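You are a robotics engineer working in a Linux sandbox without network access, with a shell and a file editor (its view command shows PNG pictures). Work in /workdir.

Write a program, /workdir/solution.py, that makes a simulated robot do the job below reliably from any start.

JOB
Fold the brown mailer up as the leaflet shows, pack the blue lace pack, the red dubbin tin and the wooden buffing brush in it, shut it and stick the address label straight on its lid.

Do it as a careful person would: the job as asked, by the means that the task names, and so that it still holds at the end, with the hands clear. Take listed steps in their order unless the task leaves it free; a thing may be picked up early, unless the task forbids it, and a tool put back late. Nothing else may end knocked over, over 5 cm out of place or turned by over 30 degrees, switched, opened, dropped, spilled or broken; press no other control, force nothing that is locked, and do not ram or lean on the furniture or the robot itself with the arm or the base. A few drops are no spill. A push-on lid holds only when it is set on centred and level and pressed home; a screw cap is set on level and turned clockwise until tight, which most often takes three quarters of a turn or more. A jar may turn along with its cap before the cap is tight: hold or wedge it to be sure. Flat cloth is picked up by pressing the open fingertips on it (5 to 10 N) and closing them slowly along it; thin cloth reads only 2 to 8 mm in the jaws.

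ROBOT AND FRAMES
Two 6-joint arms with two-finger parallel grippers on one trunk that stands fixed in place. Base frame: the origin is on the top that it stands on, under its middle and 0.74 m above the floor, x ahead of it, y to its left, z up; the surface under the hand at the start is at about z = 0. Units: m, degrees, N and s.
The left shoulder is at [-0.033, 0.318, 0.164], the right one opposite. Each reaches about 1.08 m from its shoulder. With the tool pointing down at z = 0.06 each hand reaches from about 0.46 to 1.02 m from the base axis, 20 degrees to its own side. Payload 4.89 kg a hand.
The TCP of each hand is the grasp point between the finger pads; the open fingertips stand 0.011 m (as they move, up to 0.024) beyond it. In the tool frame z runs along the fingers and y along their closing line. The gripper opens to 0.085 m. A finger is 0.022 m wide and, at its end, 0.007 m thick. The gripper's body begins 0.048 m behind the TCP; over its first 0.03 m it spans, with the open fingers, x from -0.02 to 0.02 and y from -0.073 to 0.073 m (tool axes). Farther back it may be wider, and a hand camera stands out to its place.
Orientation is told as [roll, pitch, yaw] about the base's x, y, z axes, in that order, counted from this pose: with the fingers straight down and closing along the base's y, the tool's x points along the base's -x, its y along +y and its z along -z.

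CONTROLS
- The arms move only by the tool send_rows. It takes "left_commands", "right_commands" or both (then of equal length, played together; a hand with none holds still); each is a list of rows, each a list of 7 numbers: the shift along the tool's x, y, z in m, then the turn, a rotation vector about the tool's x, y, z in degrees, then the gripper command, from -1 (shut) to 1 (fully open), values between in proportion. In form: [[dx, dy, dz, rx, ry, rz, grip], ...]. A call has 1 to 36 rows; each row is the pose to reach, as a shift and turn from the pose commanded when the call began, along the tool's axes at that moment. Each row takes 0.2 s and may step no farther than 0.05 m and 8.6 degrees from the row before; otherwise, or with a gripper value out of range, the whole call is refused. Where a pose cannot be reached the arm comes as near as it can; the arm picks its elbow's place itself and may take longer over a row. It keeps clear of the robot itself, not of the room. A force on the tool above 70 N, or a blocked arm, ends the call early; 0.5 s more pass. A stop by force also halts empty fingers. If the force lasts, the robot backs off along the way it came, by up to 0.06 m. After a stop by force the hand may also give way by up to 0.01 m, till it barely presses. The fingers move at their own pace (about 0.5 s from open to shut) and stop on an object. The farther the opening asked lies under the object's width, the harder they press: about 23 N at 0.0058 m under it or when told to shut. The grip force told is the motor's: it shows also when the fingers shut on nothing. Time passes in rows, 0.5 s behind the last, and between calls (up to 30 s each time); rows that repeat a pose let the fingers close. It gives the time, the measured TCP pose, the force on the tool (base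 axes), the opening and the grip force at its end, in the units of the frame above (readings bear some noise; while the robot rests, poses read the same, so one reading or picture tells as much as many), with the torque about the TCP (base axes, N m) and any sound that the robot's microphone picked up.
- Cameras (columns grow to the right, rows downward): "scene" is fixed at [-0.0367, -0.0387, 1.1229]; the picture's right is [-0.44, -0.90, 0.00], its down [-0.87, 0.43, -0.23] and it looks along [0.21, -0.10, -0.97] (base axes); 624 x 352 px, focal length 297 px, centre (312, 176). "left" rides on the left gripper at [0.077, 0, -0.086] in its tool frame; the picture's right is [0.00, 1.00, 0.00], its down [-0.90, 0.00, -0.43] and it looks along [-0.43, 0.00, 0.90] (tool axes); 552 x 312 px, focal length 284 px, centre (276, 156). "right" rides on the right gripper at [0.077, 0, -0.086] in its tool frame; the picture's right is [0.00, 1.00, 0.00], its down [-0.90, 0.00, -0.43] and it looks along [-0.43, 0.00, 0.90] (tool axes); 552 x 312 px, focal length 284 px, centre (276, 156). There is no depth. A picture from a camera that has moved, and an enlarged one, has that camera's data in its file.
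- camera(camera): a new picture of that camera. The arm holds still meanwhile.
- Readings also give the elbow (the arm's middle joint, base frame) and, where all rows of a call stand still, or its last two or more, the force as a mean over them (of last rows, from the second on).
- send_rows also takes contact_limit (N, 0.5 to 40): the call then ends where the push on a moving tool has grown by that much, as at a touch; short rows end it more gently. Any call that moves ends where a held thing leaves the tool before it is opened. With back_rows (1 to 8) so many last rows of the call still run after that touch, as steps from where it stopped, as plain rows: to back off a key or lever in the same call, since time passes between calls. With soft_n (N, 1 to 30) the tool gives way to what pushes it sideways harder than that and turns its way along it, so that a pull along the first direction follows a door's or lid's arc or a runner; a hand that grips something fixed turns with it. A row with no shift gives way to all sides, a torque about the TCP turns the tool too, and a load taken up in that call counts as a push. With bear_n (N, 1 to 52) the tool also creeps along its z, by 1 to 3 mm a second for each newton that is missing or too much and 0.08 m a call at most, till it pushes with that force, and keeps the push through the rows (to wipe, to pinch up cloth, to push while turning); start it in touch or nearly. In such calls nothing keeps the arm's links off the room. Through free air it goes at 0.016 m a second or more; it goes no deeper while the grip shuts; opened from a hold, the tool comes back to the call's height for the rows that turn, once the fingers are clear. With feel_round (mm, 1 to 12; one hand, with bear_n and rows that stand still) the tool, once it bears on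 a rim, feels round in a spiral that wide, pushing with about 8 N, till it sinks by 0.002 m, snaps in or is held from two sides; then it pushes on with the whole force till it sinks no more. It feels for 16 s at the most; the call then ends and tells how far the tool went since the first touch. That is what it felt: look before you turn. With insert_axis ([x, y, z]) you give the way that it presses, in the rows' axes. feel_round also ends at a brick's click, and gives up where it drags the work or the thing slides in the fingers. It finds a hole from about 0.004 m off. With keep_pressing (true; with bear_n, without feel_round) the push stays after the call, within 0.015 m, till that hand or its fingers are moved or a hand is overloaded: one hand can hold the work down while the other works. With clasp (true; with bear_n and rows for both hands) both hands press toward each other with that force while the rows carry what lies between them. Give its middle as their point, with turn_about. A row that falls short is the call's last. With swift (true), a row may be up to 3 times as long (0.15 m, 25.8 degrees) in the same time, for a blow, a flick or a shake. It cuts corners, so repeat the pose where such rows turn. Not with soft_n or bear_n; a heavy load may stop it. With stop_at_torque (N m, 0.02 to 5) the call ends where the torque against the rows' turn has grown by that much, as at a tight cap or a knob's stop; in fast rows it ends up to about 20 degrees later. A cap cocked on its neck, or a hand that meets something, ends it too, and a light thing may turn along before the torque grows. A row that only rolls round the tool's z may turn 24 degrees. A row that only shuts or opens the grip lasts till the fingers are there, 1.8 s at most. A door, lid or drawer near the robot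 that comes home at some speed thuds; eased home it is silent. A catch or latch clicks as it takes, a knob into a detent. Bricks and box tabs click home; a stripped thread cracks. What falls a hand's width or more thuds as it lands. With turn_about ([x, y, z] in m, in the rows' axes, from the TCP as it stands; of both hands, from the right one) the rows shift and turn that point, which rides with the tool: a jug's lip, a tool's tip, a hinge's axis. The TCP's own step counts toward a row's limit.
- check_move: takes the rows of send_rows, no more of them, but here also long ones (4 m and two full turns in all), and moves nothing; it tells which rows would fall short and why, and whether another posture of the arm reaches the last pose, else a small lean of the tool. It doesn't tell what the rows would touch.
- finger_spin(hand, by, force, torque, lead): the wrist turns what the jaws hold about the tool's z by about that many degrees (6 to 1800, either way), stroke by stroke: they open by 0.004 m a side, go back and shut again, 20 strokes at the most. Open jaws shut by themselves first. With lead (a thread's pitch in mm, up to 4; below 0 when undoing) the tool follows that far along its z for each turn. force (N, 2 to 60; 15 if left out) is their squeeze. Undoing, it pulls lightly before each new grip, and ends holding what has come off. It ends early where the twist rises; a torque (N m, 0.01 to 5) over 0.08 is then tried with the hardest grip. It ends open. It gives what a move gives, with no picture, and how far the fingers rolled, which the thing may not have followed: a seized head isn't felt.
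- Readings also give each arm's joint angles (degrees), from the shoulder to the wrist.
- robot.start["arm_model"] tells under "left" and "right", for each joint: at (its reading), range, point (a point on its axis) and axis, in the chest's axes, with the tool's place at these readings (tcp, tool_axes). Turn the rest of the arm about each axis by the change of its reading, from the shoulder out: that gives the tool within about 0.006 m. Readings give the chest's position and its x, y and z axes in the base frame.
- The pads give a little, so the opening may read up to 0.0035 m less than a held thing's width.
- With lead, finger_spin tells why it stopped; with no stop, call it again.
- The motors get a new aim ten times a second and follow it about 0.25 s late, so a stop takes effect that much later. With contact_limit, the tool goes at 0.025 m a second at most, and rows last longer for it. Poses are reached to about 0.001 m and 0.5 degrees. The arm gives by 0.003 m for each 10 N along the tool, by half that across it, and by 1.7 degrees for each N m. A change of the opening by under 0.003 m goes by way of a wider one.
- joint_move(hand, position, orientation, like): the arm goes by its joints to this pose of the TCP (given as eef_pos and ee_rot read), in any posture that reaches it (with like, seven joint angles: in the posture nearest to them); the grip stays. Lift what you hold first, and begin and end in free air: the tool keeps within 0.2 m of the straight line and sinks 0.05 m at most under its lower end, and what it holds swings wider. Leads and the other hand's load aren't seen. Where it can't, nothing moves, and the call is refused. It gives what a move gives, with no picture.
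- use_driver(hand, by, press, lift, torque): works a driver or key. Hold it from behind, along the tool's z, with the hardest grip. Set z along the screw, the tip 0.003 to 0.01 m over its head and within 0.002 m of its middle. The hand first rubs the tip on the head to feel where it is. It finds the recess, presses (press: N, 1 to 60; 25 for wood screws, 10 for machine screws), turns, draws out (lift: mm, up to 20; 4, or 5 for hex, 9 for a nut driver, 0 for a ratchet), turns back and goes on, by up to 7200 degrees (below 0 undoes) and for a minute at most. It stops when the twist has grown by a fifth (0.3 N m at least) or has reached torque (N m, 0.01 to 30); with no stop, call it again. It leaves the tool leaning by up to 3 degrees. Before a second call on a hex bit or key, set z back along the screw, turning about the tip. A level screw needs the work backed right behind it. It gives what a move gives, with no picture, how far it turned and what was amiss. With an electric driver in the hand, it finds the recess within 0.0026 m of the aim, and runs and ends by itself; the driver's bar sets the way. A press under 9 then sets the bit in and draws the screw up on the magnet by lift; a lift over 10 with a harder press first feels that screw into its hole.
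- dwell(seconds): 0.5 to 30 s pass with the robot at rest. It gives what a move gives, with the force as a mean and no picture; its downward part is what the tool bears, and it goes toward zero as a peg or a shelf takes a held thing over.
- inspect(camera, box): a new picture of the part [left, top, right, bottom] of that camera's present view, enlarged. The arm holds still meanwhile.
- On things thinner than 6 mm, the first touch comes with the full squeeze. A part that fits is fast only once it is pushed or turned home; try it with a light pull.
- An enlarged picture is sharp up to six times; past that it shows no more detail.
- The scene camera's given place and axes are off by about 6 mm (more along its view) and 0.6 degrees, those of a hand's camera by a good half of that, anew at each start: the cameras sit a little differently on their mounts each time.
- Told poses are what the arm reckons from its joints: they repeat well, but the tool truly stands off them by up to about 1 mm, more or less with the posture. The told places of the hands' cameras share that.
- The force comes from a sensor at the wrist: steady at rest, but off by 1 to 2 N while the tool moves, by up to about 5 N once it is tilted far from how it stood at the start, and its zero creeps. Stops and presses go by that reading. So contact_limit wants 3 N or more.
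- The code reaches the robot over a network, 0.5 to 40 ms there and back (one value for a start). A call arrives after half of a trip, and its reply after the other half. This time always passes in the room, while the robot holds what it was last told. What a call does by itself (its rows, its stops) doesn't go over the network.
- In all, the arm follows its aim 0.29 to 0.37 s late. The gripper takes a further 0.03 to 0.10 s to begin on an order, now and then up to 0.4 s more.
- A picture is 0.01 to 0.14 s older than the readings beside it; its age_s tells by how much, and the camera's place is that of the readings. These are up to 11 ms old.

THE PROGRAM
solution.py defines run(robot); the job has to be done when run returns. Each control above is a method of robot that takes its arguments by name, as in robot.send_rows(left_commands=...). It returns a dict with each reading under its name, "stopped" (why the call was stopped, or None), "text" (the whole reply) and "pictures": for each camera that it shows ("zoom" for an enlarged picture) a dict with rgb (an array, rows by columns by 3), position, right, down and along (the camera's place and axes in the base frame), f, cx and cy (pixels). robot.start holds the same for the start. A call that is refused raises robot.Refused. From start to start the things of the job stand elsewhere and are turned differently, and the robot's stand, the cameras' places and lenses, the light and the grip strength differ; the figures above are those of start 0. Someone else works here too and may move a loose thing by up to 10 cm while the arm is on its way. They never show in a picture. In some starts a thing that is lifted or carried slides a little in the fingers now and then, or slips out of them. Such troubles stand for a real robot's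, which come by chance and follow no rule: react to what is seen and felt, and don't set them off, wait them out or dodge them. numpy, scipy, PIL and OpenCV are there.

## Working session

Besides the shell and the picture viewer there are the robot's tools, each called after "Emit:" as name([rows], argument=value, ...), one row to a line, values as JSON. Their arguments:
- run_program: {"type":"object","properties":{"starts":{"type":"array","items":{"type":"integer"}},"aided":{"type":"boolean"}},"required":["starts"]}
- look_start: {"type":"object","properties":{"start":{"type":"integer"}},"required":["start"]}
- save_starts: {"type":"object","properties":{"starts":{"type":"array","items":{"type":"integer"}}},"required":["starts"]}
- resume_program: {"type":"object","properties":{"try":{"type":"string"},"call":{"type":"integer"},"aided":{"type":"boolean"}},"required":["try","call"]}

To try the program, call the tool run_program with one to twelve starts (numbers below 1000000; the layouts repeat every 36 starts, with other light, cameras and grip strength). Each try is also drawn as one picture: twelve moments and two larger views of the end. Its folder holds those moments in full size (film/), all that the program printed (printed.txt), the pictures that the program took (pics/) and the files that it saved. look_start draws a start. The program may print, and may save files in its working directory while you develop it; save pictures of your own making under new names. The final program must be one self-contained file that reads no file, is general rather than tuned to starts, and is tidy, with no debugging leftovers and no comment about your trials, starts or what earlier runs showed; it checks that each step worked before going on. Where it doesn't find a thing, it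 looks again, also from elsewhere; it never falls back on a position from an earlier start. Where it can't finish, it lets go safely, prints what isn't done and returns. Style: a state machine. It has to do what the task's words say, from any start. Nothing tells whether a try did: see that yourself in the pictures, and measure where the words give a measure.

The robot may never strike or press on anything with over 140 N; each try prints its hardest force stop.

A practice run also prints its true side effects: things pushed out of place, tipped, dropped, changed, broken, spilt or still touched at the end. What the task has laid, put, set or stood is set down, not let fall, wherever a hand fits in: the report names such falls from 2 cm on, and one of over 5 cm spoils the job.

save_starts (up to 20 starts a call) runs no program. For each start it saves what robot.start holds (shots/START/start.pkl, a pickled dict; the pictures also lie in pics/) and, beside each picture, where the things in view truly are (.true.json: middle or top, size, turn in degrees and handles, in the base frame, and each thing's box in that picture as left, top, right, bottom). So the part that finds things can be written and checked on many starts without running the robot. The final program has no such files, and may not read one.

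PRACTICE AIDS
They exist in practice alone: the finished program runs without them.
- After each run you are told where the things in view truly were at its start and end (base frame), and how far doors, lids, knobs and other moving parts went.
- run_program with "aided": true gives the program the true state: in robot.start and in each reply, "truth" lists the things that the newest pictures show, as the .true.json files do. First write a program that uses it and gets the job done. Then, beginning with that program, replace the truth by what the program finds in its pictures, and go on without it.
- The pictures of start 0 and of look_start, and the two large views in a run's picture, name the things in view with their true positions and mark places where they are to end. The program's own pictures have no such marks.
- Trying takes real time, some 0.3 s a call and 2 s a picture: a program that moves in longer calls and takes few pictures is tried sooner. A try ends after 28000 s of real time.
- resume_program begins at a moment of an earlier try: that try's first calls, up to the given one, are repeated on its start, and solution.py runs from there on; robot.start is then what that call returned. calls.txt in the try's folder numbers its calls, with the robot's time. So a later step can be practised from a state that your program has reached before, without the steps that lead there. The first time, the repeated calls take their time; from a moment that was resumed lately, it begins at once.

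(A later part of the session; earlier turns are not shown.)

```bash
cd /workdir; cat src/b_mailer.py; cat src/c_strokes.py
```

```text
# --------------------------------------------------------------------------
# The mailer
# --------------------------------------------------------------------------

CARD = 3.0
SIDES = {"right": 1, "left": -1}
SIDE_PANELS = ("front ear", "back ear", "outer wall", "wall top", "inner wall")
GOODS = {"lace pack": (42, 90, 17), "dubbin tin": (53, 53, 18), "buffing brush": (34, 100, 19)}
PACKED_AT = {"lace pack": (-61, 4), "dubbin tin": (55, -14), "buffing brush": (-5, 4)}
LABEL, LABEL_AT = (100, 92), (15, 2, 79)


def both_halves(points):
    return points + [(-x, y) for x, y in points[::-1]]


def make_panels():
    """name: (parent, nearest point of its crease, outline) on the flat blank."""
    panels = {
        "floor": (None, None, both_halves([(103.3, -58.9), (103.3, 58.9)])),
        "front wall": ("floor", (0, -58.9), both_halves([(100, -135.5), (100, -58.9)])),
        "back wall": ("floor", (0, 58.9), both_halves([(100, 58.9), (100, 136.1)])),
        "lid": ("back wall", (0, 136.1), both_halves([(93, 136.1), (93, 250.5)])),
        "tuck flap": ("lid", (0, 250.5), both_halves([(88, 250.5), (88, 298), (85, 309.5), (76.5, 318), (65, 321)])),
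    }
    ear = [(100, 61), (151, 61), (154, 65), (154, 117), (130, 131), (100, 133)]
    right = {
        "front ear": ("front wall", 100, [(x, -y) for x, y in ear[::-1]]),
        "back ear": ("back wall", 100, ear),
        "outer wall": ("floor", 103.3, [(103.3, -60), (180.3, -60), (180.3, 60), (103.3, 60)]),
        "wall top": ("outer wall", 180.3, [(180.3, -56.5), (187, -56.5), (187, 56.5), (180.3, 56.5)]),
        "inner wall": ("wall top", 187, [(187, -56.2), (260, -53), (260, 53), (187, 56.2)]),
        "lid wing": ("lid", 92.3, [(92.3, 138), (104, 139), (118, 144), (130, 152), (145, 167), (160, 187),
                                   (160.5, 220), (92.3, 243)]),
    }
    for side, s in SIDES.items():
        for name, (parent, crease, outline) in right.items():
            parent = parent if parent not in right else f"{side} {parent}"
            panels[f"{side} {name}"] = (parent, (s * crease, 0), [(s * x, y) for x, y in outline[::s]])
    return {name: (parent, crease, np.array([(x, y, CARD / 2) for x, y in outline]))
            for name, (parent, crease, outline) in panels.items()}


PANELS = make_panels()


def panel_poses(folds):
    """Where the folds (name: degrees) take each panel of the flat blank."""
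    poses = {}
    for name, (parent, crease, _) in PANELS.items():
        poses[name] = poses.get(parent, np.eye(4))
        if folds.get(name):
            axis = np.sign([crease[1], -crease[0], 0])
            poses[name] = poses[name] @ hinge((*crease, CARD / 2), axis, folds[name])
    return poses


def along_outline(corners, spacing):
    """Points round a polygon, its corners among them."""
    ends = np.roll(corners, -1, 0)
    return np.vstack([np.linspace(a, b, int(norm(b - a) // spacing) + 1, endpoint=False)
                      for a, b in zip(corners, ends)])


def mailer_rim(folds):
    points = np.vstack([apply(T, along_outline(PANELS[name][2], 30)) for name, T in panel_poses(folds).items()])
    return points[np.unique(np.round(points / 12), axis=0, return_index=True)[1]]


class Box:
    """A block between two corners of its own frame."""

    def __init__(self, frame, low, high):
        low, high = np.array(low, float), np.array(high, float)
        self.frame, self.half = frame @ pose((low + high) / 2), np.float32((high - low) / 2)
        self.inward = np.float32(inv(self.frame))

    def moved(self, frame):
        return Box(frame @ self.frame, -self.half, self.half)

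    def corners(self):
        return apply(self.frame, np.array(list(itertools.product((-1, 1), repeat=3))) * self.half)


def mailer_boxes(frame, shapes):
    """Blocks for the panels under each of these folds, with the sway of an open lid."""
    boxes = {}
    for folds in shapes:
        for sway in (-5, 3, 11) if "back wall" in folds and "lid" not in folds else (0,):
            for name, T in panel_poses({**folds, "back wall": folds.get("back wall", 0) + sway}).items():
                outline = PANELS[name][2]
                boxes[name, T.tobytes()] = Box(frame @ T, outline.min(0) - 1.5 * Z, outline.max(0) + 1.5 * Z)
    return list(boxes.values())


def standing_boxes(shapes):
    return [box for box in mailer_boxes(np.eye(4), shapes) if box.corners()[:, 2].max() > 30]


def box_distance(boxes, points):
    """How far each point is from the nearest block."""
    columns = np.ascontiguousarray(points.reshape(-1, 3).T, np.float32)
    least = np.full(columns.shape[1], np.inf, np.float32)
    for box in boxes:
        local = box.inward[:3, :3] @ columns
        local += box.inward[:3, 3:]
        np.abs(local, out=local)
        local -= box.half[:, None]
        np.maximum(local, 0, out=local)
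        local *= local
        np.minimum(least, local.sum(0), out=least)
    return np.sqrt(least).reshape(points.shape[:-1])


def box_gap(boxes, balls, radii):
    """The least distance between blocks and a set of balls."""
    return (box_distance(boxes, balls) - radii).min(-1)


# --------------------------------------------------------------------------
# What the hands do, in the mailer's frame
# --------------------------------------------------------------------------

class Stroke:
    """One hand's way through a step: named legs, each a list of (pose, finger gap).
    It begins and ends in free air. `bears` lists where it needs the table under it, and
    `fetch` is a stroke in the base frame by which the hand first gets what it brings."""

    def __init__(self, cost=0.0, bears=(), **legs):
        self.cost, self.bears, self.legs = cost, np.reshape(bears, (-1, 3)), legs
        self.hands, self.fetch = HANDS, None

    def after(self, fetch, hand, cost):
        stroke = self.changed(np.eye(4), cost=cost)
        stroke.hands, stroke.fetch = (hand,), fetch
        return stroke

    def only_presses(self):
        return list(self.legs) == ["come", "on", "leave"]

    def keys(self, names=None):
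        return [key for name, leg in self.legs.items() if names is None or name in names for key in leg]

    def changed(self, before, after=np.eye(4), cost=0.0):
        legs = {name: [(before @ T @ after, gap) for T, gap in leg] for name, leg in self.legs.items()}
        return Stroke(self.cost + cost, apply(before, self.bears), **legs)

    def on_side(self, s):
        """This stroke, laid out for the right side, on side s."""
        return self if s > 0 else self.changed(FLIP_X, FLIP_Y)

    def either_way(self, cost=0.0):
        """This stroke, and the same with the camera on the other side."""
        return [self, self.changed(np.eye(4), lying(0, 0, 180), cost)]


class Step:
    """The ways to do a step: strokes for the working hand and, for each job of the
    other hand, its strokes and the legs of the work that it lasts through (None for all).
    `changes` are the folds that the mailer goes through, by (leg, key) of the work."""

    def __init__(self, name, folds, work, changes, cost=0.0, **helps):
        self.name, self.work, self.cost, self.helps = name, work, cost, helps
        shapes = {moment: {**folds, **change} for moment, change in changes.items()}
        self.result = list(changes.values())[-1]
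        self.before, self.boxes = standing_boxes([folds]), standing_boxes(shapes.values())
        self.moments = {moment: standing_boxes([shape]) for moment, shape in shapes.items()}
        self.rims = [mailer_rim(shape) for shape in shapes.values()]

    def only(self, work):
        step = copy.copy(self)
        step.work = [work]
        return step


END = ("leave", -1)


def key(tip, camera, lean=0.0, toward=0.0, gap=0.0):
    return tool(tip, camera, lean, toward, gap), gap


def presses(x, y, camera, z=CARD, above=45.0, lean=0.0, toward=0.0, gap=OPEN):
    """Fingertips pressed on the card."""
    tip = np.array([x, y, z]) + bool(lean) * 11 * (sin(lean) * Z - cos(lean) * heading(toward))
    over, near, on = (key(tip + h * Z, camera, lean, toward, gap) for h in (above, 8, 0))
    return Stroke(2 * lean, (x, y, 0), come=[over, near], on=[on], leave=[near, over]).either_way()


def front_pinches(places, roll=0, bears=(), heel=185, height=44):
    """The front wall taken from above at these (x, lean along it), to tip the mailer's
    right side up by `roll` about a line that lies `heel` from its middle."""
    strokes = []
    for x, lean in places:
        over, astride, down = (key((x, y, z), 0, lean, 0, 60) for y, z in ((-68, 100), (-68, 60), (-58.9, height)))
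        legs = dict(come=[over, astride, down], shut=[(down[0], 0.0)])
        if roll:
            legs["tip"] = [(hinge((-heel * np.sign(roll), 0, 0), Y, -roll) @ down[0], 0.0)]
        strokes += Stroke(2 * abs(lean), bears, **legs, leave=[astride, over]).either_way()
    return strokes


def edge_pushes(x, y, outward, z, rim):
    """Fingers that push an edge at (x, y), and the frames that the mailer goes through then.
    Open fingers push it straight on. Pushed off its middle by shut fingers, it swings about a
    point on the other side of its middle, the farther off the more its weight is spread."""
    middle, along = rim.mean(0) * (1, 1, 0), heading(outward + 90)
    lever, spread = ((x, y, 0) - middle) @ along, 0.87 * np.mean(norm(rim[rim[:, 2] < CARD] - middle) ** 2)
    if x * y:
        gap, motion = 0.0, hinge(middle - spread / lever * along, Z, 10 * np.sign(lever) * np.arange(8))
    else:
        gap, motion = 75.0, pose(np.outer(-20 * np.arange(8), heading(outward)))
    over, near, on, push, off = (key((x, y, z + up) + out * heading(outward), outward, gap=gap)
                                 for out, up in ((22, 45), (22, 8), (22, 0), (11, 0), (22, 3)))
    stroke = Stroke(0, (x, y, 0), come=[over, near], on=[on], push=[push], leave=[off, over])
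    return [(way, motion[None]) for way in stroke.either_way()]


CREEP = 0.84  # the share of their way that the card follows pressed fingertips


def slides(x, y):
    """Fingertips that press on the card at (x, y) and draw it any way; it trails a little behind them."""
    shifts = np.array([np.outer(18 * np.arange(8), heading(way)) for way in range(0, 360, 30)])
    turns = np.cross((x, y - 66, 0), shifts)[..., 2] / 3300
    return [(stroke, pose(shifts) @ hinge((x, y, 0), Z, turns)) for stroke in presses(x, y, 90 * (x == 0), gap=0.0)]


def shoves(folds):
    """The ways to move the flat blank or the shut box: (stroke, the motions that it can give)."""
    if folds:
        edges = [(x, 60.5 * s, 90 * s, 50) for x in (-80, 0, 80) for s in (-1, 1)] + [(105, 0, 0, 50), (-105, 0, 180, 50)]
        places = []
    else:
        right = [(88, 280, 0), (152, 176, -37), (225, 54.5, 90), (225, -54.5, 270), (154, -95, 0)]
        edges = [(0, -135.5, 270, 0), (0, 321, 90, 0)]
        edges += [(s * x, y, 90 - s * (90 - outward), 0) for x, y, outward in right for s in (1, -1)]
        places = [(0, 235), (0, -95), (220, 0), (-220, 0)]
    return ([shove for edge in edges for shove in edge_pushes(*edge, mailer_rim(folds))]
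            + [shove for place in places for shove in slides(*place)])


def drag_grips(folds):
    """The holds for the half-made box: a pinch on its front wall, and a press on a flat side flap."""
    flaps = [220 * s for side, s in SIDES.items() if f"{side} outer wall" not in folds]
    return front_pinches([(-65, 0), (65, 0)], height=54) + [grip for x in flaps for grip in presses(x, 0, 0, gap=0.0)]


def under_panel(crease, outward, angle, radius, below):
    """A point on the outer side of a panel that is folded up by angle."""
    along, up = cos(angle) * outward + sin(angle) * Z, cos(angle) * Z - sin(angle) * outward
    return np.asarray(crease, float) + radius * along - below * up


def front_wall_steps(folds):
    """One fingertip lifts the edge a little by friction and hands it over to the flank of the
    other. Both then fold the wall well past upright, so that it springs back to nearly upright."""
    def flanks(first, second):
        """The hand with its two fingers' leading corners at these (y, z)."""
        (y, z), (dy, dz) = np.add(first, second) / 2, np.subtract(first, second)
        turn = rot(Z, atan2(dy, 56)) @ rot(Y, -atan2(dz, 56))
        return pose((55, y, z), turn) @ tool((0, -11, 0), 270, gap=50), 50.0

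    def level(y, z):
        return flanks((y, z), (y, z))

    def behind(angle, radius=58):
        return level(*under_panel((0, -58.9, 1.5), -Y, angle, radius, 1.5)[1:])

    edge = -135.5
    stroke = Stroke(
        bears=(55, -100, 0),
        come=[level(-110, 45), level(-85, 10)],
        on=[level(-85, CARD)],
        aside=[level(-85, 10), flanks((edge - 8, 10), (edge - 15, 11)), flanks((edge - 8, 2), (edge - 15, 3))],
        lift=[flanks((edge + a, za), (edge + b, zb)) for a, za, b, zb in
              ((-7, 0, -14, 1), (5, 0, -2, 1), (5, 0, -2, 1), (5, 4, -2, 1), (5, 9, -2, 1), (5, 9, 5, 1),
               (-1, 9, 7, 1), (0, 9, 8, 9))],
        fold=[level(-58.9 - 70 * cos(a) - 1.5 * sin(a), 75 * sin(a) - 7) for a in (15, 25, 35, 45, 55, 65)]
        + [behind(a) for a in (75, 90, 105, 120, 132, 143)] + [behind(154, 56)],
        leave=[behind(a) for a in (120, 95, 70, 55)] + [behind(58, 115)])
    work = [s.on_side(side) for side in (1, -1) for s in stroke.either_way()]
    hold = [s for x in (-45, 45) for lean in (0, 18) for s in presses(x, 36, 90, lean=lean, toward=90)]
    return [Step("front wall", folds, work, {("fold", 1): {"front wall": 20}, END: {"front wall": 80}}, hold=(hold, None))]


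def behind_lid(toward, x, angle, radius):
    """The shut fingers, leaning toward a heading, with their flank against the outer side of
    the back wall or of what is in line with it."""
    late = min(angle / 60, 1)
    toward, lean = toward + late * (max(toward, 60) - toward), max(40 - angle / 3, 15)
    corner = under_panel((x + late * (40 - x), 58.9, 1.5), Y, angle, radius, 1.5)
    return key(corner + 11 * (cos(lean) * heading(toward) - sin(lean) * Z), toward + 180, lean, toward)


LID_EDGE = ((90, 50, 246), (45, 70, 243), (0, 72, 226))  # heading, x and radius of a finger under it


def lid_lifting_steps(folds):
    """One hand tips the blank, and the other gets under the tuck flap. With the floor held
    down, it then swings the lid and the back wall up as far as the holding hand lets it."""
    work = []
    for toward, x, radius in LID_EDGE:
        under, gap = behind_lid(toward, x, 4, radius)
        work += Stroke(
            come=[(shifted(under, d * heading(toward) + h * Z), gap) for d, h in ((32, 30), (30, 0), (0, 0))],
            rest=[behind_lid(toward, x, 5, radius)],
            lift=[behind_lid(toward, x, a, min(radius, 246 - a / 6)) for a in (15, 30, 45, 60, 75, 88, 100)],
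            leave=[behind_lid(toward, x, a, r) for a, r in ((80, 235), (60, 238), (42, 240), (24, 243), (26, 300))],
        ).either_way()
    floor = [presses(x, -15, 270, above=100, lean=12, toward=270)[0] for x in (-40, 40)]
    changes = {moment: {"back wall": a} for moment, a in
               ((("lift", 0), 15), (("lift", 3), 60), (("lift", 6), 96), (END, 40))}
    return [Step("lift lid", folds, [w.on_side(s) for w in work], changes, floor=(floor, ("rest", "lift", "leave")),
                 tip=(front_pinches([(-45, 0), (45, 0), (-45 * s, -20 * s)], 11 * s,
                                    [(-150 * s, 205, 0), (-200 * s, 0, 0)]), ("come", "rest")))
            for s in (1, -1)]


def back_wall_steps(folds):
    """With a side flap held down, the back wall is swung well past upright."""
    work = []
    for toward, x, radius in LID_EDGE:
        def at(*places):
            return [behind_lid(toward, x, *place) for place in places]

        low = max(folds["back wall"] - 18, 6)
        work += Stroke(
            come=at((low, 300), (low, radius)),
            fold=at(*[(a, min(radius, 232)) for a in (42, 60, 78, 95) if a > low],
                    (112, 225), (124, 195), (132, 140), (136, 66), (147, 64), (160, 62)),
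            leave=at((134, 68), (128, 140), (120, 200), (108, 235), (90, 245), (74, 250), (72, 295)),
        ).either_way()
    hold = [presses(x, y, 0, lean=lean, gap=60)[0].on_side(s) for s in (1, -1)
            for x, y, lean in ((222, 0, 0), (200, 0, 25), (150, -10, 45))]
    changes = {moment: {"back wall": a} for moment, a in ((("fold", -6), 110), (("fold", -1), 140), (END, 81))}
    return [Step("back wall", folds, [w.on_side(s) for w in work for s in (1, -1)], changes, hold=(hold, None))]


def side_steps(folds, side):
    """One hand holds the front wall upright. The other sweeps both ears round with a leaning
    finger, stands the back wall up by its wing, gets under the side flap, raises it, rolls the
    inner wall over with one finger and squeezes it home against the outer wall.
    Where there is no room for all of it, the ears are done by themselves."""
    def leaning(x, y, z, toward=0):
        return key((x, y, z), toward - 90, 48, toward)

    def ear(end):
        def at(angle, radius, toward):
            half_finger = 11 * abs(cos(angle + toward)) + 5 * abs(sin(angle + toward))
            x, y, _ = (100, 59, 0) + radius * heading(-angle) + (1.5 + half_finger) * heading(90 - angle)
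            return leaning(x, end * y, 18, end * toward)

        return [leaning(195, end * 115, 40, end * 15), leaning(146, end * 112, 18, end * 15),
                at(0, 46, 15), at(20, 43, 12), at(45, 36, 5), at(70, 34, 0), at(95, 34, -5), at(120, 34, -15),
                at(145, 36, -25), at(165, 38, -30), at(180, 38, -30), at(180, 38, -30), at(180, 38, -30),
                at(140, 36, -22), at(100, 34, -8), at(60, 36, 0), leaning(185, 0, 40)]

    def raising(angle, radius, lean):
        return key(under_panel((103.3, -10, 1.5), X, angle, radius, 8), 270, lean, 0)

    def rolling(angle, outer):
        x, z = 96.6 - 48 * sin(angle) + 1.5 * cos(angle), 78.5 + 48 * cos(angle) + 1.5 * sin(angle)
        return key(((x + outer) / 2, -6, z), 270, gap=outer - x)

    s, second = SIDES[side], f"{OTHER[side]} inner wall" in folds
    ears = dict(come=[leaning(205, -115, 60, -15)], ears=ear(-1) + ear(1))
    wall = dict(
        stand=[leaning(*place) for place in ((205, 135, 120), (143, 135, 136), (143, 60, 140), (200, 55, 135))
               if not second],
        beside=[leaning(295, -10, 70), leaning(288, -10, 10)],
        under=[leaning(243, -10, 10), raising(14, 140, 45)],
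        lift=[raising(a, 143 - a / 5, 55 - a / 2) for a in (28, 42, 56, 70, 84, 96)],
        roll=[rolling(25, 105), rolling(50, 112), rolling(75, 112), rolling(95, 109)]
        + [rolling(a, 106) for a in (115, 135, 150, 162)] + [key((100, -6, 35), 270, gap=12.5)],
        sink=[key((100, -6, 14), 270, gap=12.5)],
        leave=[key((100, -6, z), 270, gap=35) for z in (14, 110)])
    turned = {f"{side} {name}": 90 for name in SIDE_PANELS[:2]}
    changes = {("lift", k): {**turned, f"{side} outer wall": a} for k, a in ((0, 20), (2, 56), (5, 90))}
    changes[END] = {f"{side} {name}": 90 for name in SIDE_PANELS}
    places = [(-40 * s, 0), (-65 * s, 0), (-45 * s, -20 * s)]
    tip = front_pinches(places, 9 * s, [(-95 * s, 0, 0)], 105) if second else front_pinches(places, 7 * s, [(-200 * s, 0, 0)])
    if all(name in folds for name in turned):
        stroke = Stroke(bears=(90, 0, 0), come=[leaning(230, 20, 100)], **wall)
        return [Step("side", folds, [stroke.on_side(s)], changes, hold=(tip, None))]
    return [Step("side", folds, [Stroke(bears=(90, 0, 0), **ears, **wall).on_side(s)], changes, hold=(tip, None)),
            Step("side", folds, [Stroke(**ears, leave=[leaning(215, 0, 70)]).on_side(s)], {END: turned}, 400,
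                 hold=(front_pinches(places), None))]


def wing_steps(folds, side):
    """One finger sweeps a wing round, and the other backs the lid for the last of the way."""
    def fingers(x, front, back):
        return key((x, (front + back) / 2, 143), 180, 65, 0, back - front)

    def at(angle, back):
        x, y, _ = (92.3, 59, 0) + 45 * heading(-angle) + 1.5 * heading(90 - angle)
        return fingers(x + 4.6, y - 7 * (angle < 90), back)

    stroke = Stroke(
        come=[fingers(195, 95, 125)],
        fold=[fingers(142, 90, 120), at(0, 95), at(30, 85), at(60, 80), at(90, 78), at(115, 74), at(135, 68),
              at(158, 60.5)],
        leave=[at(120, 78), at(85, 80), fingers(135, 15, 80)])
    s = SIDES[side]
    hold = front_pinches([(-30 * s, 0), (-55 * s, 0), (-45 * s, -20 * s)])
    return [Step("wing", folds, [stroke.on_side(s)], {END: {f"{side} lid wing": 90}}, hold=(hold, None))]


def shutting_steps(folds):
    """The hand creases the tuck flap in a pinch. Astride the lid's corner, one finger then
    guides the flap in behind the front wall while the other brings the lid down."""
    def stroke(x):
        def point(lid, tuck, beyond, off):
            """The point that far beyond the flap's crease, and off the card's outer side."""
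            poses = panel_poses({"back wall": 90, "lid": lid, "tuck flap": tuck})
            return apply(poses["tuck flap" if beyond > 0 else "lid"], (x, 250.5 + beyond, -off))

        def pinch(lid, tuck, beyond=32.0, gap=0.0):
            return key(point(lid, tuck, beyond, -1.5), 180, lid + tuck, 270, gap)

        def front_at(tip, lean, gap):
            return key(tip + rot(X, lean) @ Y * gap / 2, 180, lean, 270, gap)

        def astride(lid, tuck, beyond=47.0):
            front = point(lid, tuck, beyond, 0)
            span = point(lid, tuck, -55, 0) - front
            return front_at(front, atan2(span[2], span[1]), norm(span))

        def closing(lid, lean, off=0.0):
            return front_at(point(lid, 0, -55, off) - rot(X, lean) @ Y * 80, lean, 80)

        return Stroke(
            abs(x),
            come=[pinch(-2, 0, 100, 60)],
            take=[(pinch(-3, 0)[0], 60.0)],
            crease=[pinch(-3, a) for a in (0, 16, 32, 48, 64)],
            ease=[pinch(-3, a) for a in (48, 33)],
            over=[pinch(-3, 33, 85, 30), front_at(point(0, 33, 80, 30), 0, 60), front_at(point(0, 33, 57, 20), -10, 75)],
            guide=[front_at(point(lid, tuck, beyond, off), lean, 75) for lid, tuck, beyond, off, lean in
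                   ((2, 36, 56, 5, -10), (8, 58, 54, 2, -10), (14, 78, 53, 0, -10), (26, 90, 51, 0, -5))]
            + [astride(*angles) for angles in 
               ((39, 97), (45, 110), (49, 118), (58, 118), (69, 117, 39))],
            close=[closing(80, 16), closing(90, 12, -3)],
            leave=[closing(90, 12, 55)])

    work = [way for x in (0, -40) for way in stroke(x).either_way()]
    return [Step("shut", folds, [way.on_side(s) for way in work], {END: {"lid": 90, "tuck flap": 90}},
                 hold=([rim_press().on_side(s)], None)) for s in (1, -1)]


def rim_press():
    """Fingertips pressed on the top of a side wall, clear of the lid's way."""
    over, near, on = (key((x, -5, z), 0, 24, 0, gap=70) for x, z in ((135, 125), (106.5, 88), (106.5, 77.5)))
    return Stroke(0, (90, 0, 0), come=[over, near], on=[on], leave=[near, over])


def goods_grip(name):
    return tool((0, 0, 7), 270, 12, 270, GOODS[name][0])


def goods_picks(name):
    """One of the goods taken across its width, in its own frame. Taken a little askew, it turns into line."""
    grip, wide = goods_grip(name), GOODS[name][0] + 26
    stroke = Stroke(come=[(shifted(grip, 70 * Z), wide), (grip, wide)], leave=[(shifted(grip, 55 * Z), 0.0)])
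    if name == "dubbin tin":
        return [stroke.changed(lying(0, 0, turn)) for turn in range(0, 360, 30)]
    return [stroke.changed(lying(0, 0, turn + askew), cost=8 * abs(askew)) for turn in (0, 180) for askew in (0, -12, 12)]


def goods_placing(name):
    """The hand is too wide to stand upright beside a side wall, so there it leans to the middle."""
    width, (x, y) = GOODS[name][0], PACKED_AT[name]
    s = np.sign(x) * (abs(x) > 30)
    down = pose((x, y, CARD + 0.5)) @ hinge((-s * width / 2, 0, 0), Y, -22 * s) @ goods_grip(name)
    over, low = (shifted(down, (-inward * s, -min(y, 5), up)) for inward, up in ((14, 105), (8, 14)))
    return Stroke(bears=(x, y, 0), come=[(over, 0.0), (low, 0.0)], down=[(down, 0.0)],
                  leave=[(T, width + 7) for T in (down, shifted(down, (-5 * s, 0, 18)), over)])


def label_pinch(aside, camera, bend, rolls=(0, 0, 0), up=0.0):
    """A pinch on the label's free right corner, in the label's frame, with that corner
    bent up and each third of the label's width rolled up."""
    toward = 270 + aside
    T = hinge((0, -LABEL[1] / 6, 0), X, -bend) @ tool((38, -31 - abs(aside) / 12, 0), toward + camera, 90, toward)
    for x, roll in zip(LABEL[0] * np.array([1, -1, -3]) / 6, -np.diff(rolls, append=0)):
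        T = hinge((x, 0, 0), Y, -roll) @ T
    return shifted(T, up * Z), 0.0


def label_peel(aside, camera, bend):
    """The label holds fast when pulled flat, so it is peeled off the feeder from one side."""
    pinch, out = label_pinch(aside, camera, bend)[0], heading(270 + aside)
    return Stroke(
        3 * abs(aside) + 2 * bend,
        come=[(shifted(pinch, shift), 40.0) for shift in (45 * out + 15 * Z, 28 * out, 0 * out)],
        peel=[label_pinch(aside, camera, bend + 3, rolls) for rolls in ((18, 0, 0), (18, 20, 0), (18, 30, 30))],
        leave=[label_pinch(aside, camera, bend + 3, (10, 30, 30), 85)])


def label_lay(aside, camera):
    """The label is let down flat but for its pinched corner; then the finger is peeled off the glue."""
    steep = 50 + abs(aside) / 4
    laid, opening = label_pinch(aside, camera, steep)[0], np.array([0, sin(steep), cos(steep)])
    return Stroke(
        come=[label_pinch(aside, camera, 35, up=100)],
        lay=[label_pinch(aside, camera, 35, up=12), (laid, 0.0)],
        free=[(shifted(laid, opening * gap / 2), gap) for gap in (0.0, 24.0)],
        leave=[(shifted(laid, shift), 24.0) for shift in (12 * opening - (0, 20, -2), (0, -18, 50))])


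def label_holds(side, place):
    """Fingertips pressed on the label's side away from its pinched corner."""
    return [stroke.on_side(side).changed(place) for lean, toward in ((0, 0), (20, 90), (20, 180))
            for stroke in presses(-28, 14, toward, 0, 50, lean, toward, 0.0)]


def smoothing_steps(folds):
    """The fingertips dab the label down all over."""
    x, y, z = LABEL_AT
    dabs = [(0, 0), (0, 31), (0, -31), (60, 0), (60, 33), (60, -33)]
    stroke = Stroke(bears=(x, y, 0), come=[key((x, y, z + 50), 90)],
                    dabs=[key((x, y + dy, z), 90, gap=gap) for gap, dy in dabs],
                    leave=[key((x, y, z + 50), 90, gap=60)])
    crosswise = stroke.changed(hinge(LABEL_AT, Z, 90))
    return [Step("smooth", folds, stroke.either_way() + crosswise.either_way(), {END: {"smoothing": True}})]
```

```bash
cd /workdir; cat src/g_eyes.py; cat dev/t_rec.py; cat dev/data.py
```

```text
# --------------------------------------------------------------------------
# Looking
# --------------------------------------------------------------------------

MAST_BALLS = np.vstack([np.linspace((0, 0, 100), (-167, 0, 1086), 41),
                        [(0, 0, 25), (-55, 0, 90), (0, 0, 90), (55, 0, 90)]])
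MAST_RADII = np.array([24] * 41 + [54, 44, 38, 38])
BESIDE_LENS = np.array([place.get("x", 0) <= 0 for _, place in ARM])
ROUND_A_FOOT = ((120, 200), (400, 250), (330, 680), (50, 800), (-200, 280))


def patch(x, y, radius):
    return np.array([(x, y, 0) + radius * share * heading(way) for way in range(0, 360, 45) for share in (0.4, 1)])


class Looker:
    """Takes pictures, and takes a hand's camera to where it sees a place."""

    def __init__(self, rig, room):
        self.rig, self.room, pictures = rig, room, rig.reading["pictures"]
        self.lenses = {name: Lens(name, picture) for name, picture in pictures.items()}
        self.mounts = {name: inv(self.carrier(name)) @ camera_pose(picture) for name, picture in pictures.items()}
        self.moment, self.newest = rig.reading, {name: self.view_of(name, pictures[name]) for name in pictures}

    def carrier(self, camera):
        return self.rig.at(camera) if camera in HANDS else np.eye(4)

    def obstacles(self, camera, **arms):
        """The robot's balls and their radii, as they stand in a camera's way."""
        arms = {**{hand: self.rig.balls(hand) for hand in HANDS}, **arms}
        kept = {hand: BESIDE_LENS | (hand != camera) for hand in HANDS}
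        return (np.vstack([MAST_BALLS] + [arms[hand][kept[hand]] for hand in HANDS]),
                np.concatenate([MAST_RADII] + [ARM_RADII[kept[hand]] for hand in HANDS]))

    def view_of(self, camera, picture):
        return View(self.lenses[camera], picture, *self.obstacles(camera))

    def view(self, camera):
        """What a camera sees now."""
        if self.moment is not self.rig.reading:
            self.moment, self.newest = self.rig.reading, {}
        if camera not in self.newest:
            self.newest[camera] = self.view_of(camera, self.rig.robot.camera(camera=camera)["pictures"][camera])
        return self.newest[camera]

    def share_seen(self, camera, carrier, points, **arms):
        eye = carrier @ self.mounts[camera]
        framed = self.lenses[camera].frames(apply(inv(eye), points))
        return np.mean(framed & ~hidden(eye[:3, 3], points, *self.obstacles(camera, **arms)))

    def views_of(self, points, cameras=("scene", *HANDS)):
        """Views by the cameras that see some of the points from where they are."""
        return [self.view(camera) for camera in cameras if self.share_seen(camera, self.carrier(camera), points) > 0.08]

    def look_at(self, points, distance, hands=HANDS, unlike=(), past=()):
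        """Takes a free hand's camera to a clear view of the points that is unlike the given views
        and goes past the blocks `past`. Returns a list with that view, or an empty one."""
        rig, middle, options = self.rig, points.mean(0), []
        aims = list(itertools.product(range(0, 360, 20), (-25, -12, 0, 15), (1, 0.8, 1.25)))
        for hand in (hand for hand in hands if hand not in rig.loads):
            poses = np.array([tool((0, 0, 0), camera, lean, camera) for camera, lean, _ in aims])
            eyes = poses @ self.mounts[hand]
            poses = shifted(poses, middle - eyes[:, :3, 3] - distance * np.array(aims)[:, 2:] * eyes[:, :3, 2])
            q = joints(hand, poses)
            reached = np.flatnonzero(np.isfinite(q).all(1))
            for k in reached[self.room.travel_gap(hand, q[reached], OPEN, FAR_OFF, self.room.card()) > 20]:
                balls, eye, (_, lean, share) = arm_shape(hand, q[k], OPEN)[1], poses[k] @ self.mounts[hand], aims[k]
                cost = 2 * abs(lean + 15) + 300 * abs(share - 1) + np.abs(q[k] - rig.angles(hand)).max() / 2
                cost += 150 * (arms_gap(balls, rig.balls(OTHER[hand])) < TIGHT)
                cost -= 600 * self.share_seen(hand, poses[k], points, **{hand: balls})
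                cost += 600 * np.mean(box_distance(past, np.linspace(points, eye[:3, 3], 20)[2:]).min(0) < 8)
                cost += sum(5 * max(80 - norm(turn_between(eye, view.told)), 0) for view in unlike)
                options.append((cost, hand, poses[k]))
        for _, hand, T in sorted(options, key=lambda option: option[0])[:12:3]:
            if any(rig.try_travel({hand: [(T, OPEN)]}, alone) for alone in (True, False)):
                return [self.view(hand)]
        return []


def best_match(figure, views, low, high, guess, spread):
    """The best fit of a figure anywhere between two corners, or None."""
    fits = [(Fit(figure, views, [*spot, *guess[3:]], spread), score)
            for spot, score in (locate(figure, views, low, high) if views else []) if score > 0.25]
    fits = [(fit.share + score, fit) for fit, score in fits if fit.share > figure.least_share]
    return max(fits, key=lambda pair: pair[0])[1] if fits else None


class Eyes(Looker):
    """Keeps what is known of the room up to date."""

    def survey(self):
        """Looks all round the robot, with the hands high and only over what has been seen to be table."""
        room, views = self.room, list(self.newest.values())
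        balls, radii = self.obstacles("scene")
        low = balls[:, 2] < CEILING
        taken = np.vstack([balls[low, :2] + s * (radii[low, None] + 12) for s in (1, -1)])
        room.headroom = 280.0
        self.find_bounds(views, taken)
        looks = [(hand, x, s * y) for hand, s in zip(HANDS, (1, -1)) for x, y in ROUND_A_FOOT]
        for look in 2 * looks:
            if look in looks and inside(room.table, np.array(look[1:])) > -330:
                for view in self.look_at(patch(*look[1:], 150), 520, look[:1]):
                    views.append(view)
                    looks.remove(look)
                    self.find_bounds(views, taken)
        views.append(self.view("scene"))
        self.find_bounds(views, taken)
        spots = {name: self.discover(name, figure, views) for name, figure in FIGURES.items()}
        for name, spot in spots.items():
            room.put(name, spot)
        room.headroom = 0.0
        self.find_bounds(views, taken)
        self.calibrate(views)
        self.find_bounds(views, taken)
        close = [view for view in views if view.lens.name in HANDS]
        for name, spot in spots.items():
            if name != "mailer":
                room.put(name, Fit(FIGURES[name], close, spot, ROUGH).state)
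        known = [face for name, spot in spots.items() for face in FIGURES[name].faces(spot)]
        room.blocks.update(clutter(close, room.table, known + [box.corners() for box in room.blocks.values()]))

    def find_bounds(self, views, taken):
        """The arms may use the space over the table, that which they took at first,
        and that on the side which the leaflet faces, where one stands to read it."""
        room = self.room
        for lens in self.lenses.values():
            lens.balance([view for view in views if view.lens is lens])
        room.table = table_extent([view for view in views if view.lens.balanced])
        free = np.vstack([taken, room.table + (0 if room.headroom else [[-25], [25]])])
        leaflet = best_match(FIGURES["leaflet"], views, *room.table, np.zeros(3), ROUGH)
        if leaflet:
            free = np.vstack([free, 1000 * np.round(heading(leaflet.state[2] - 90)[:2])])
        room.walls = np.array([free.min(0), free.max(0)])

    def discover(self, name, figure, views):
        """A thing's spot, from the views so far or else from new ones."""
        fit = best_match(figure, views, *self.room.table, np.zeros(3), ROUGH)
        fit = fit or best_match(figure, [view for view in views if view.lens.name in HANDS], *self.room.table,
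                                np.zeros(3), ROUGH)
        return (fit or self.find(name, figure, locate(figure, views, *self.room.table)[0][0], ROUGH, 10)).state

    def calibrate(self, survey):
        """Learns how the cameras sit on their mounts, from views of the flat blank."""
        room, figure, lenses = self.room, FIGURES["mailer"], list(self.lenses.values())
        for _ in range(3):
            views = []
            for hand, distance in itertools.product(HANDS, (380, 260, 320)):
                own = [view for view in views if view.lens.name == hand]
                views += self.look_at(apply(room.mailer, patch(0, 60, 170)), distance, [hand], own)
            views.append(self.view("scene"))
            fit = self.find("mailer", figure, spot_of(room.mailer), ROUGH, 10)
            stayed = spot_distance(fit.state, spot_of(room.mailer)) < 15
            room.put("mailer", fit.state)
            if stayed:
                break
            survey = []
        for reaches in ((25, 16, 10), (8, 6, 4, 3)):
            fit = Fit(figure, survey + views, fit.state, ROUGH, reaches, lenses)
            for lens in lenses:
                own = [view.lens is lens for view in survey + views]
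                lens.wobble = 0.7 if (fit.counts * fit.shares)[own].sum() > 100 else lens.wobble
        room.put("mailer", fit.state)

    def find(self, name, figure, guess, spread, precision, past=()):
        """Fits a figure near a guess to within `precision`. Where the cameras don't show it well enough from
        where they are, a hand goes to look: there, from other sides, and then all over the table."""
        state, distance = np.array(guess, float), 190 + 0.7 * norm(figure.marks - figure.marks.mean(0)).max()
        (x0, y0), (x1, y1) = self.room.table
        elsewhere = dots(np.linspace(x0 + 150, x1 - 150, 3), np.arange(y0 + 150, y1, 340), 0)
        elsewhere = sorted(elsewhere, key=lambda place: -norm(place[:2] - state[:2]))
        views, looked, misses = self.views_of(apply(lying(*state[:3]), figure.marks)), [], 0
        while True:
            fit = Fit(figure, views, state, spread) if views else None
            if not (fit and fit.is_sure()):
                fit = best_match(figure, views, state[:2] - 250, state[:2] + 250, state, spread) if looked else None
            if fit and (fit.doubt() < precision or len(looked) > 2):
                return fit
            state, misses = fit.state if fit else state, misses + (fit is None)
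            if fit or misses < 4:
                new = self.look_at(apply(lying(*state[:3]), figure.marks), distance + 150 * (misses > 1 and not fit),
                                   unlike=looked, past=past)
                if fit and not new:
                    return fit
                views, looked = (views if fit else looked[-1:]) + new, looked + new
            elif elsewhere:
                state[:2] = elsewhere.pop()[:2]
                views = looked = self.look_at(patch(*state[:2], 150), 500, past=past)
            else:
                raise Lost(f"the {name} is nowhere to be seen")

    def find_thing(self, name, precision):
        """Finds the feeder, the board or one of the goods again. Returns how far it has moved."""
        room, before = self.room, spot_of(self.room.frames[name])
        for _ in range(2):
            level = room.frames[name][2, 3]
            figure = goods_figure(name, level) if name in GOODS else FIGURES[name]
            spot = self.find(name, figure, spot_of(room.frames[name]), ROUGH, precision, room.card()).state
            room.put(name, (*spot[:2], before[2] + wrap(spot[2] - before[2], figure.period)))
            if room.frames[name][2, 3] == level:
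                break
        return spot_distance(spot_of(room.frames[name]), before)

    def sees_packed(self, name):
        """Whether one of the goods lies in the mailer. Its walls may hide a part of it."""
        room, figure, place = self.room, goods_figure(name, CARD), spot_of(self.room.frames[name])
        marks = apply(lying(*place), figure.marks)
        for look in (lambda: self.views_of(marks, HANDS), lambda: self.look_at(marks, 260, past=room.card())):
            views = look() if room.level_at(place) == CARD else []
            for spot, score in locate(figure, views, place[:2] - 25, place[:2] + 25)[:1] if views else []:
                if score > 0.3 and room.level_at(spot) == CARD:
                    return True
        self.find_thing(name, 5)
        return room.frames[name][2, 3] == CARD

    def mailer_guess(self, folds, angles):
        """The mailer's figure, its state as last seen and how far that may be off."""
        figure = MailerFigure(angles, folds)
        return (figure, np.array([*spot_of(self.room.mailer), *(angles.get(name, 0) for name in figure.loose)]),
                np.array([8, 8, 3, *figure.loose.values()]))

    def adopt(self, fit):
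        self.room.put("mailer", fit.state)
        self.room.angles = fit.figure.angles_at(fit.state)

    def find_mailer(self, precision=2.2):
        self.adopt(self.find("mailer", *self.mailer_guess(self.room.folds, self.room.angles), precision))

    def check_mailer(self, **held):
        """Makes sure, without moving, that the mailer is where it was, if with some creases held at other angles."""
        figure, guess, spread = self.mailer_guess(self.room.folds, {**self.room.angles, **held})
        marks = apply(self.room.mailer, figure.marks)
        for cameras in (HANDS, ("scene", *HANDS)):
            views = self.views_of(marks, cameras)
            fit = Fit(figure, views, guess, spread / 4, (12, 8, 5, 3)) if views else None
            if fit and fit.is_sure() and fit.doubt() < 2.2:
                break
        if fit and fit.counts.sum() > 25:
            if fit.share < 0.45 or spot_distance(fit.state[:3], guess[:3]) > 9:
                raise Moved("the mailer has moved")
            self.room.put("mailer", fit.state)

    def measure_folds(self, result):
        """Finds how far the creases have gone toward a step's result."""
        room, fits = self.room, []
        change = {name: angle for name, angle in result.items() if name in PANELS}
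        guesses = [self.mailer_guess({**room.folds, **change}, {**room.angles, **change})]
        for share in (0.5, 0):
            partly = {name: share * angle + (1 - share) * room.angles.get(name, 0) for name, angle in change.items()}
            guesses.append(self.mailer_guess(room.folds, {**room.angles, **partly}))
        telling = np.vstack([apply(room.mailer @ panel_poses(figure.angles)[name], PANELS[name][2])
                             for figure, _, _ in guesses for name in change])
        views, looked = self.views_of(apply(room.mailer, guesses[0][0].marks)), []
        for attempt in range(3):
            if attempt:
                looked += self.look_at(telling, 360, unlike=looked)
            if views + looked:
                fits = [Fit(figure, views + looked, guess, spread) for figure, guess, spread in guesses]
                if fits[0].is_sure() and fits[0].lead_over(fits[2]) > 250 and fits[0].lead_over(fits[1]) > -250:
                    break
        if not fits:
            raise Trouble("no camera gets a view of the mailer")
        self.adopt(max(fits, key=lambda fit: fit.lead_over(fits[0]) + 250 * (fit is fits[0])))

    def check_feeder(self, hand):
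        """Makes sure, from beside it, that the feeder is where it was."""
        spot = spot_of(self.room.frames["feeder"])
        fit = Fit(FEEDER_BODY, [self.view(hand)], spot, (2, 2, 1), (10, 6, 4))
        if fit.counts.sum() > 20 and fit.share < 0.2:
            raise Moved("the feeder has moved")

    def find_stuck_label(self):
        """The label's spot on the lid, in the mailer's frame, or None."""
        place, views = self.room.mailer @ pose((*LABEL_AT[:2], 0)), []
        for _ in range(2):
            views += self.look_at(apply(place, STUCK_LABEL.blanks), 260, unlike=views)
            fit = best_match(STUCK_LABEL, views, place[:2, 3] - 70, place[:2, 3] + 70, np.zeros(3), ROUGH)
            if fit:
                self.find_mailer()
                x, y, yaw = spot_of(inv(self.room.mailer) @ lying(*fit.state))
                return x, y, wrap(yaw, 180)
        return None
import pickle, traceback, sys
def V(v): return ','.join('%.0f' % x for x in v)
class Rec(Spy):
    """Records every reply, for replay."""
    def __init__(s, robot):
        s.replies, s.pics, s.job = [], [], None
        s.out, s.rep = open('trace.txt', 'w'), open('replies.pkl', 'wb')
        Spy.__init__(s, robot)
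    def note(s, r):
        Spy.note(s, r)
        bare = {k: v for k, v in r.items() if k not in ('pictures', 'text')}
        bare['pictures'] = {c: {k: v for k, v in p.items() if k != 'rgb'} for c, p in (r.get('pictures') or {}).items()}
        pickle.dump(bare, s.rep); s.rep.flush()
        for n in s.fresh: SEEN[n] = s.calls
        j = s.job
        for c, p in bare['pictures'].items():
            e = dict(call=s.calls + 1, cam=c, tag='/'.join(f.name for f in traceback.extract_stack()[-9:-3] if '<' not in f.name), pic=p, true=dict(TRUE), fresh=list(s.fresh))
            if j: e.update(at={h: j.rig.at(h) for h in HANDS}, aim=dict(j.rig.aim), gap=dict(j.rig.gap), prior=j.room.mailer, folds=dict(j.room.folds), angles=dict(j.room.angles))
            s.pics.append(e)
        if r.get('stopped') and 'as was asked' not in r['stopped']: s.say('   #%d stop: %s' % (s.calls + 1, r['stopped'][:90]))
        if r.get('heard'): s.say('   #%d heard %s' % (s.calls + 1, r['heard']))
        return r
    def say(s, text): print(text, file=s.out, flush=True)
SEEN = {}
def errors(j):
    room, out = j.room, ''
    if room.mailer is None: return ''
    if 'brown mailer' in TRUE:
        e = spot_of(inv(true_pose('brown mailer')) @ room.mailer)
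        if norm(e * (1, 1, 2)) > 2.5: out += ' ERR(%s)%s' % (V(e), '' if j.robot.calls - SEEN['brown mailer'] < 3 else 'old')
    return out
def traced(j, name):
    state = getattr(j, name)
    def wrapper():
        R, room = j.robot, j.room
        if name in ('plan', 'verify'):
            pickle.dump(dict(room=room, lenses=j.eyes.lenses, mounts=j.eyes.mounts, aim=j.rig.aim, gap=j.rig.gap, state=name,
                             job={k: getattr(j, k) for k in ('itinerary', 'way', 'hauls_made', 'setbacks')}), open('s%d.pkl' % R.calls, 'wb'))
        head, c0, p0, way, haul = '#%d t%.0f %s' % (R.calls, j.rig.reading['clock'], name), time.process_time(), len(R.pics), j.way, j.haul
        if name == 'drag': head += ' %s%s to %s' % (haul[0][0], '@' if 'push' in haul[1].legs else '_' if 'on' in haul[1].legs else '>', V(spot_of(haul[2][-1])))
        elif way and name not in ('plan', 'verify', 'recover'): head += ' ' + way.hand[0]
        try:
            return state()
        except Exception as e:
            head += ' !!%s: %s [%s]' % (type(e).__name__, str(e)[:110], '/'.join(f.name for f in traceback.extract_tb(e.__traceback__)[2:7]))
            raise
        finally:
            if name == 'survey' and room.mailer is not None:
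                head += ' table %s walls %s %s' % (V(room.table.ravel()), V(room.walls.ravel()), [V(b.frame[:2, 3]) for k, b in room.blocks.items() if 'clut' in k])
                for n in room.frames:
                    try: head += ' %s(%s)' % (SHORT(n), V(wrap(spot_of(room.frames[n]) - true_spot(n), np.array([1e9, 1e9, 180])))) if n != 'label' else ''
                    except KeyError: head += ' %s@%s' % (SHORT(n), V(spot_of(room.frames[n])))
            if name in ('plan', 'survey') and room.mailer is not None: head += ' @' + V(spot_of(room.mailer))
            if name != 'drag': head += errors(j)
            if name == 'verify':
                last = j.__dict__.setdefault('last', {})
                for n in PANELS:
                    t, m = TRUE.get(n, {}).get('now'), room.angles.get(n, 0)
                    if abs((t or m) - last.get(n, 0)) > 4: head += ' %s=%s%s' % (SHORT(n), '%.0f' % t if t is not None else '', '/%.0f' % m if t is None or abs(m - t) > 4 else ''); last[n] = t or m
                for n in [NAMES[x] for x in way.step.result if x in NAMES] + ['address label'] * (way.step.name in ('label', 'smooth')):
                    if n in TRUE: head += ' %s t%s' % (V(spot_of(inv(true_pose('brown mailer')) @ true_pose(n))), TRUE[n].get('tilt'))
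                if j.label_spot: head += ' label ' + V(j.label_spot)
            R.say(head + ' p%d c%.0f' % (len(R.pics) - p0, time.process_time() - c0))
            pickle.dump(R.pics, open('log.pkl', 'wb'))
    wrapper.__name__ = name
    return wrapper
def instrument(j):
    j.robot.job = j
    for name in ['survey', 'plan', 'drag', 'stow', 'stick', 'verify', 'recover', 'finish'] + [f.__name__ for f in j.steps.values()]:
        setattr(j, name, traced(j, name))
    j.steps = {k: getattr(j, f.__name__) for k, f in j.steps.items()}
class Here(pickle.Unpickler):
    def find_class(s, m, n): return globals()[n] if n in globals() and not m.startswith(('numpy', 'builtins')) else super().find_class(m, n)
RESUME = None
def restore(R, path):
    S = Here(open(path, 'rb')).load()
    R.start = dict(R.dwell(seconds=0.5), pictures={c: R.camera(camera=c)['pictures'][c] for c in ('scene', 'left', 'right')})
    j = Job(R); j.room.__dict__.update(S['room'].__dict__); j.__dict__.update(S['job']); j.surveyed = True
    j.eyes.lenses, j.eyes.mounts, j.eyes.newest = S['lenses'], S['mounts'], {}; j.rig.gap = S['gap']
    instrument(j); j.survey = getattr(j, S['state'])
    return j
def run(robot):
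    import types
    m = sys.modules[Room.__module__] = types.ModuleType(Room.__module__); m.__dict__.update(globals())
    R = Rec(robot)
    if RESUME: j = restore(R, RESUME)
    else: j = Job(R); instrument(j)
    j.run()
    print('t%.0f calls %d pics %d cpu %.0f' % (j.rig.reading['clock'], R.calls, len(R.pics), time.process_time()))
import pickle,glob,numpy as np,cv2
from PIL import Image
def load(run):
    d='/workdir/runs/%s/'%run; L=pickle.load(open(d+'log.pkl','rb'))
    P=sorted(glob.glob(d+'pics/*.png'))
    for i,e in enumerate(L):
        e['i']=i; e['pic']['rgb']=np.array(Image.open(d+'pics/000_%s.png'%e['cam'] if i<3 else P[i]).convert('RGB'))
    return L
def sheet(ims,cols,w,labels=None,name='m'):
    T=[]
    for k,im in enumerate(ims):
        t=cv2.resize(np.ascontiguousarray(im),(w,int(w*ims[0].shape[0]/ims[0].shape[1])),interpolation=cv2.INTER_AREA)
        if labels: cv2.putText(t,str(labels[k]),(2,12),0,0.45,(255,255,0),1)
        T.append(t)
    while len(T)%cols: T.append(T[0]*0)
    Image.fromarray(np.vstack([np.hstack(T[k:k+cols]) for k in range(0,len(T),cols)])).save('/workdir/pics/%s.png'%name)
RUNS=['071_start%d'%n for n in (1,2,5,9,20,29,4,10,19,23,27,28)]
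def replies(run):
    f=open('/workdir/runs/%s/replies.pkl'%run,'rb'); L=[]
    while True:
        try: L.append(pickle.load(f))
        except EOFError: return L
def at(r,h):
    from lib import Rotation,DOWN,pose
    return pose(1000*np.array(r[h+'_eef_pos']),Rotation.from_euler('xyz',r[h+'_ee_rot'],degrees=True).as_matrix()@DOWN)
```

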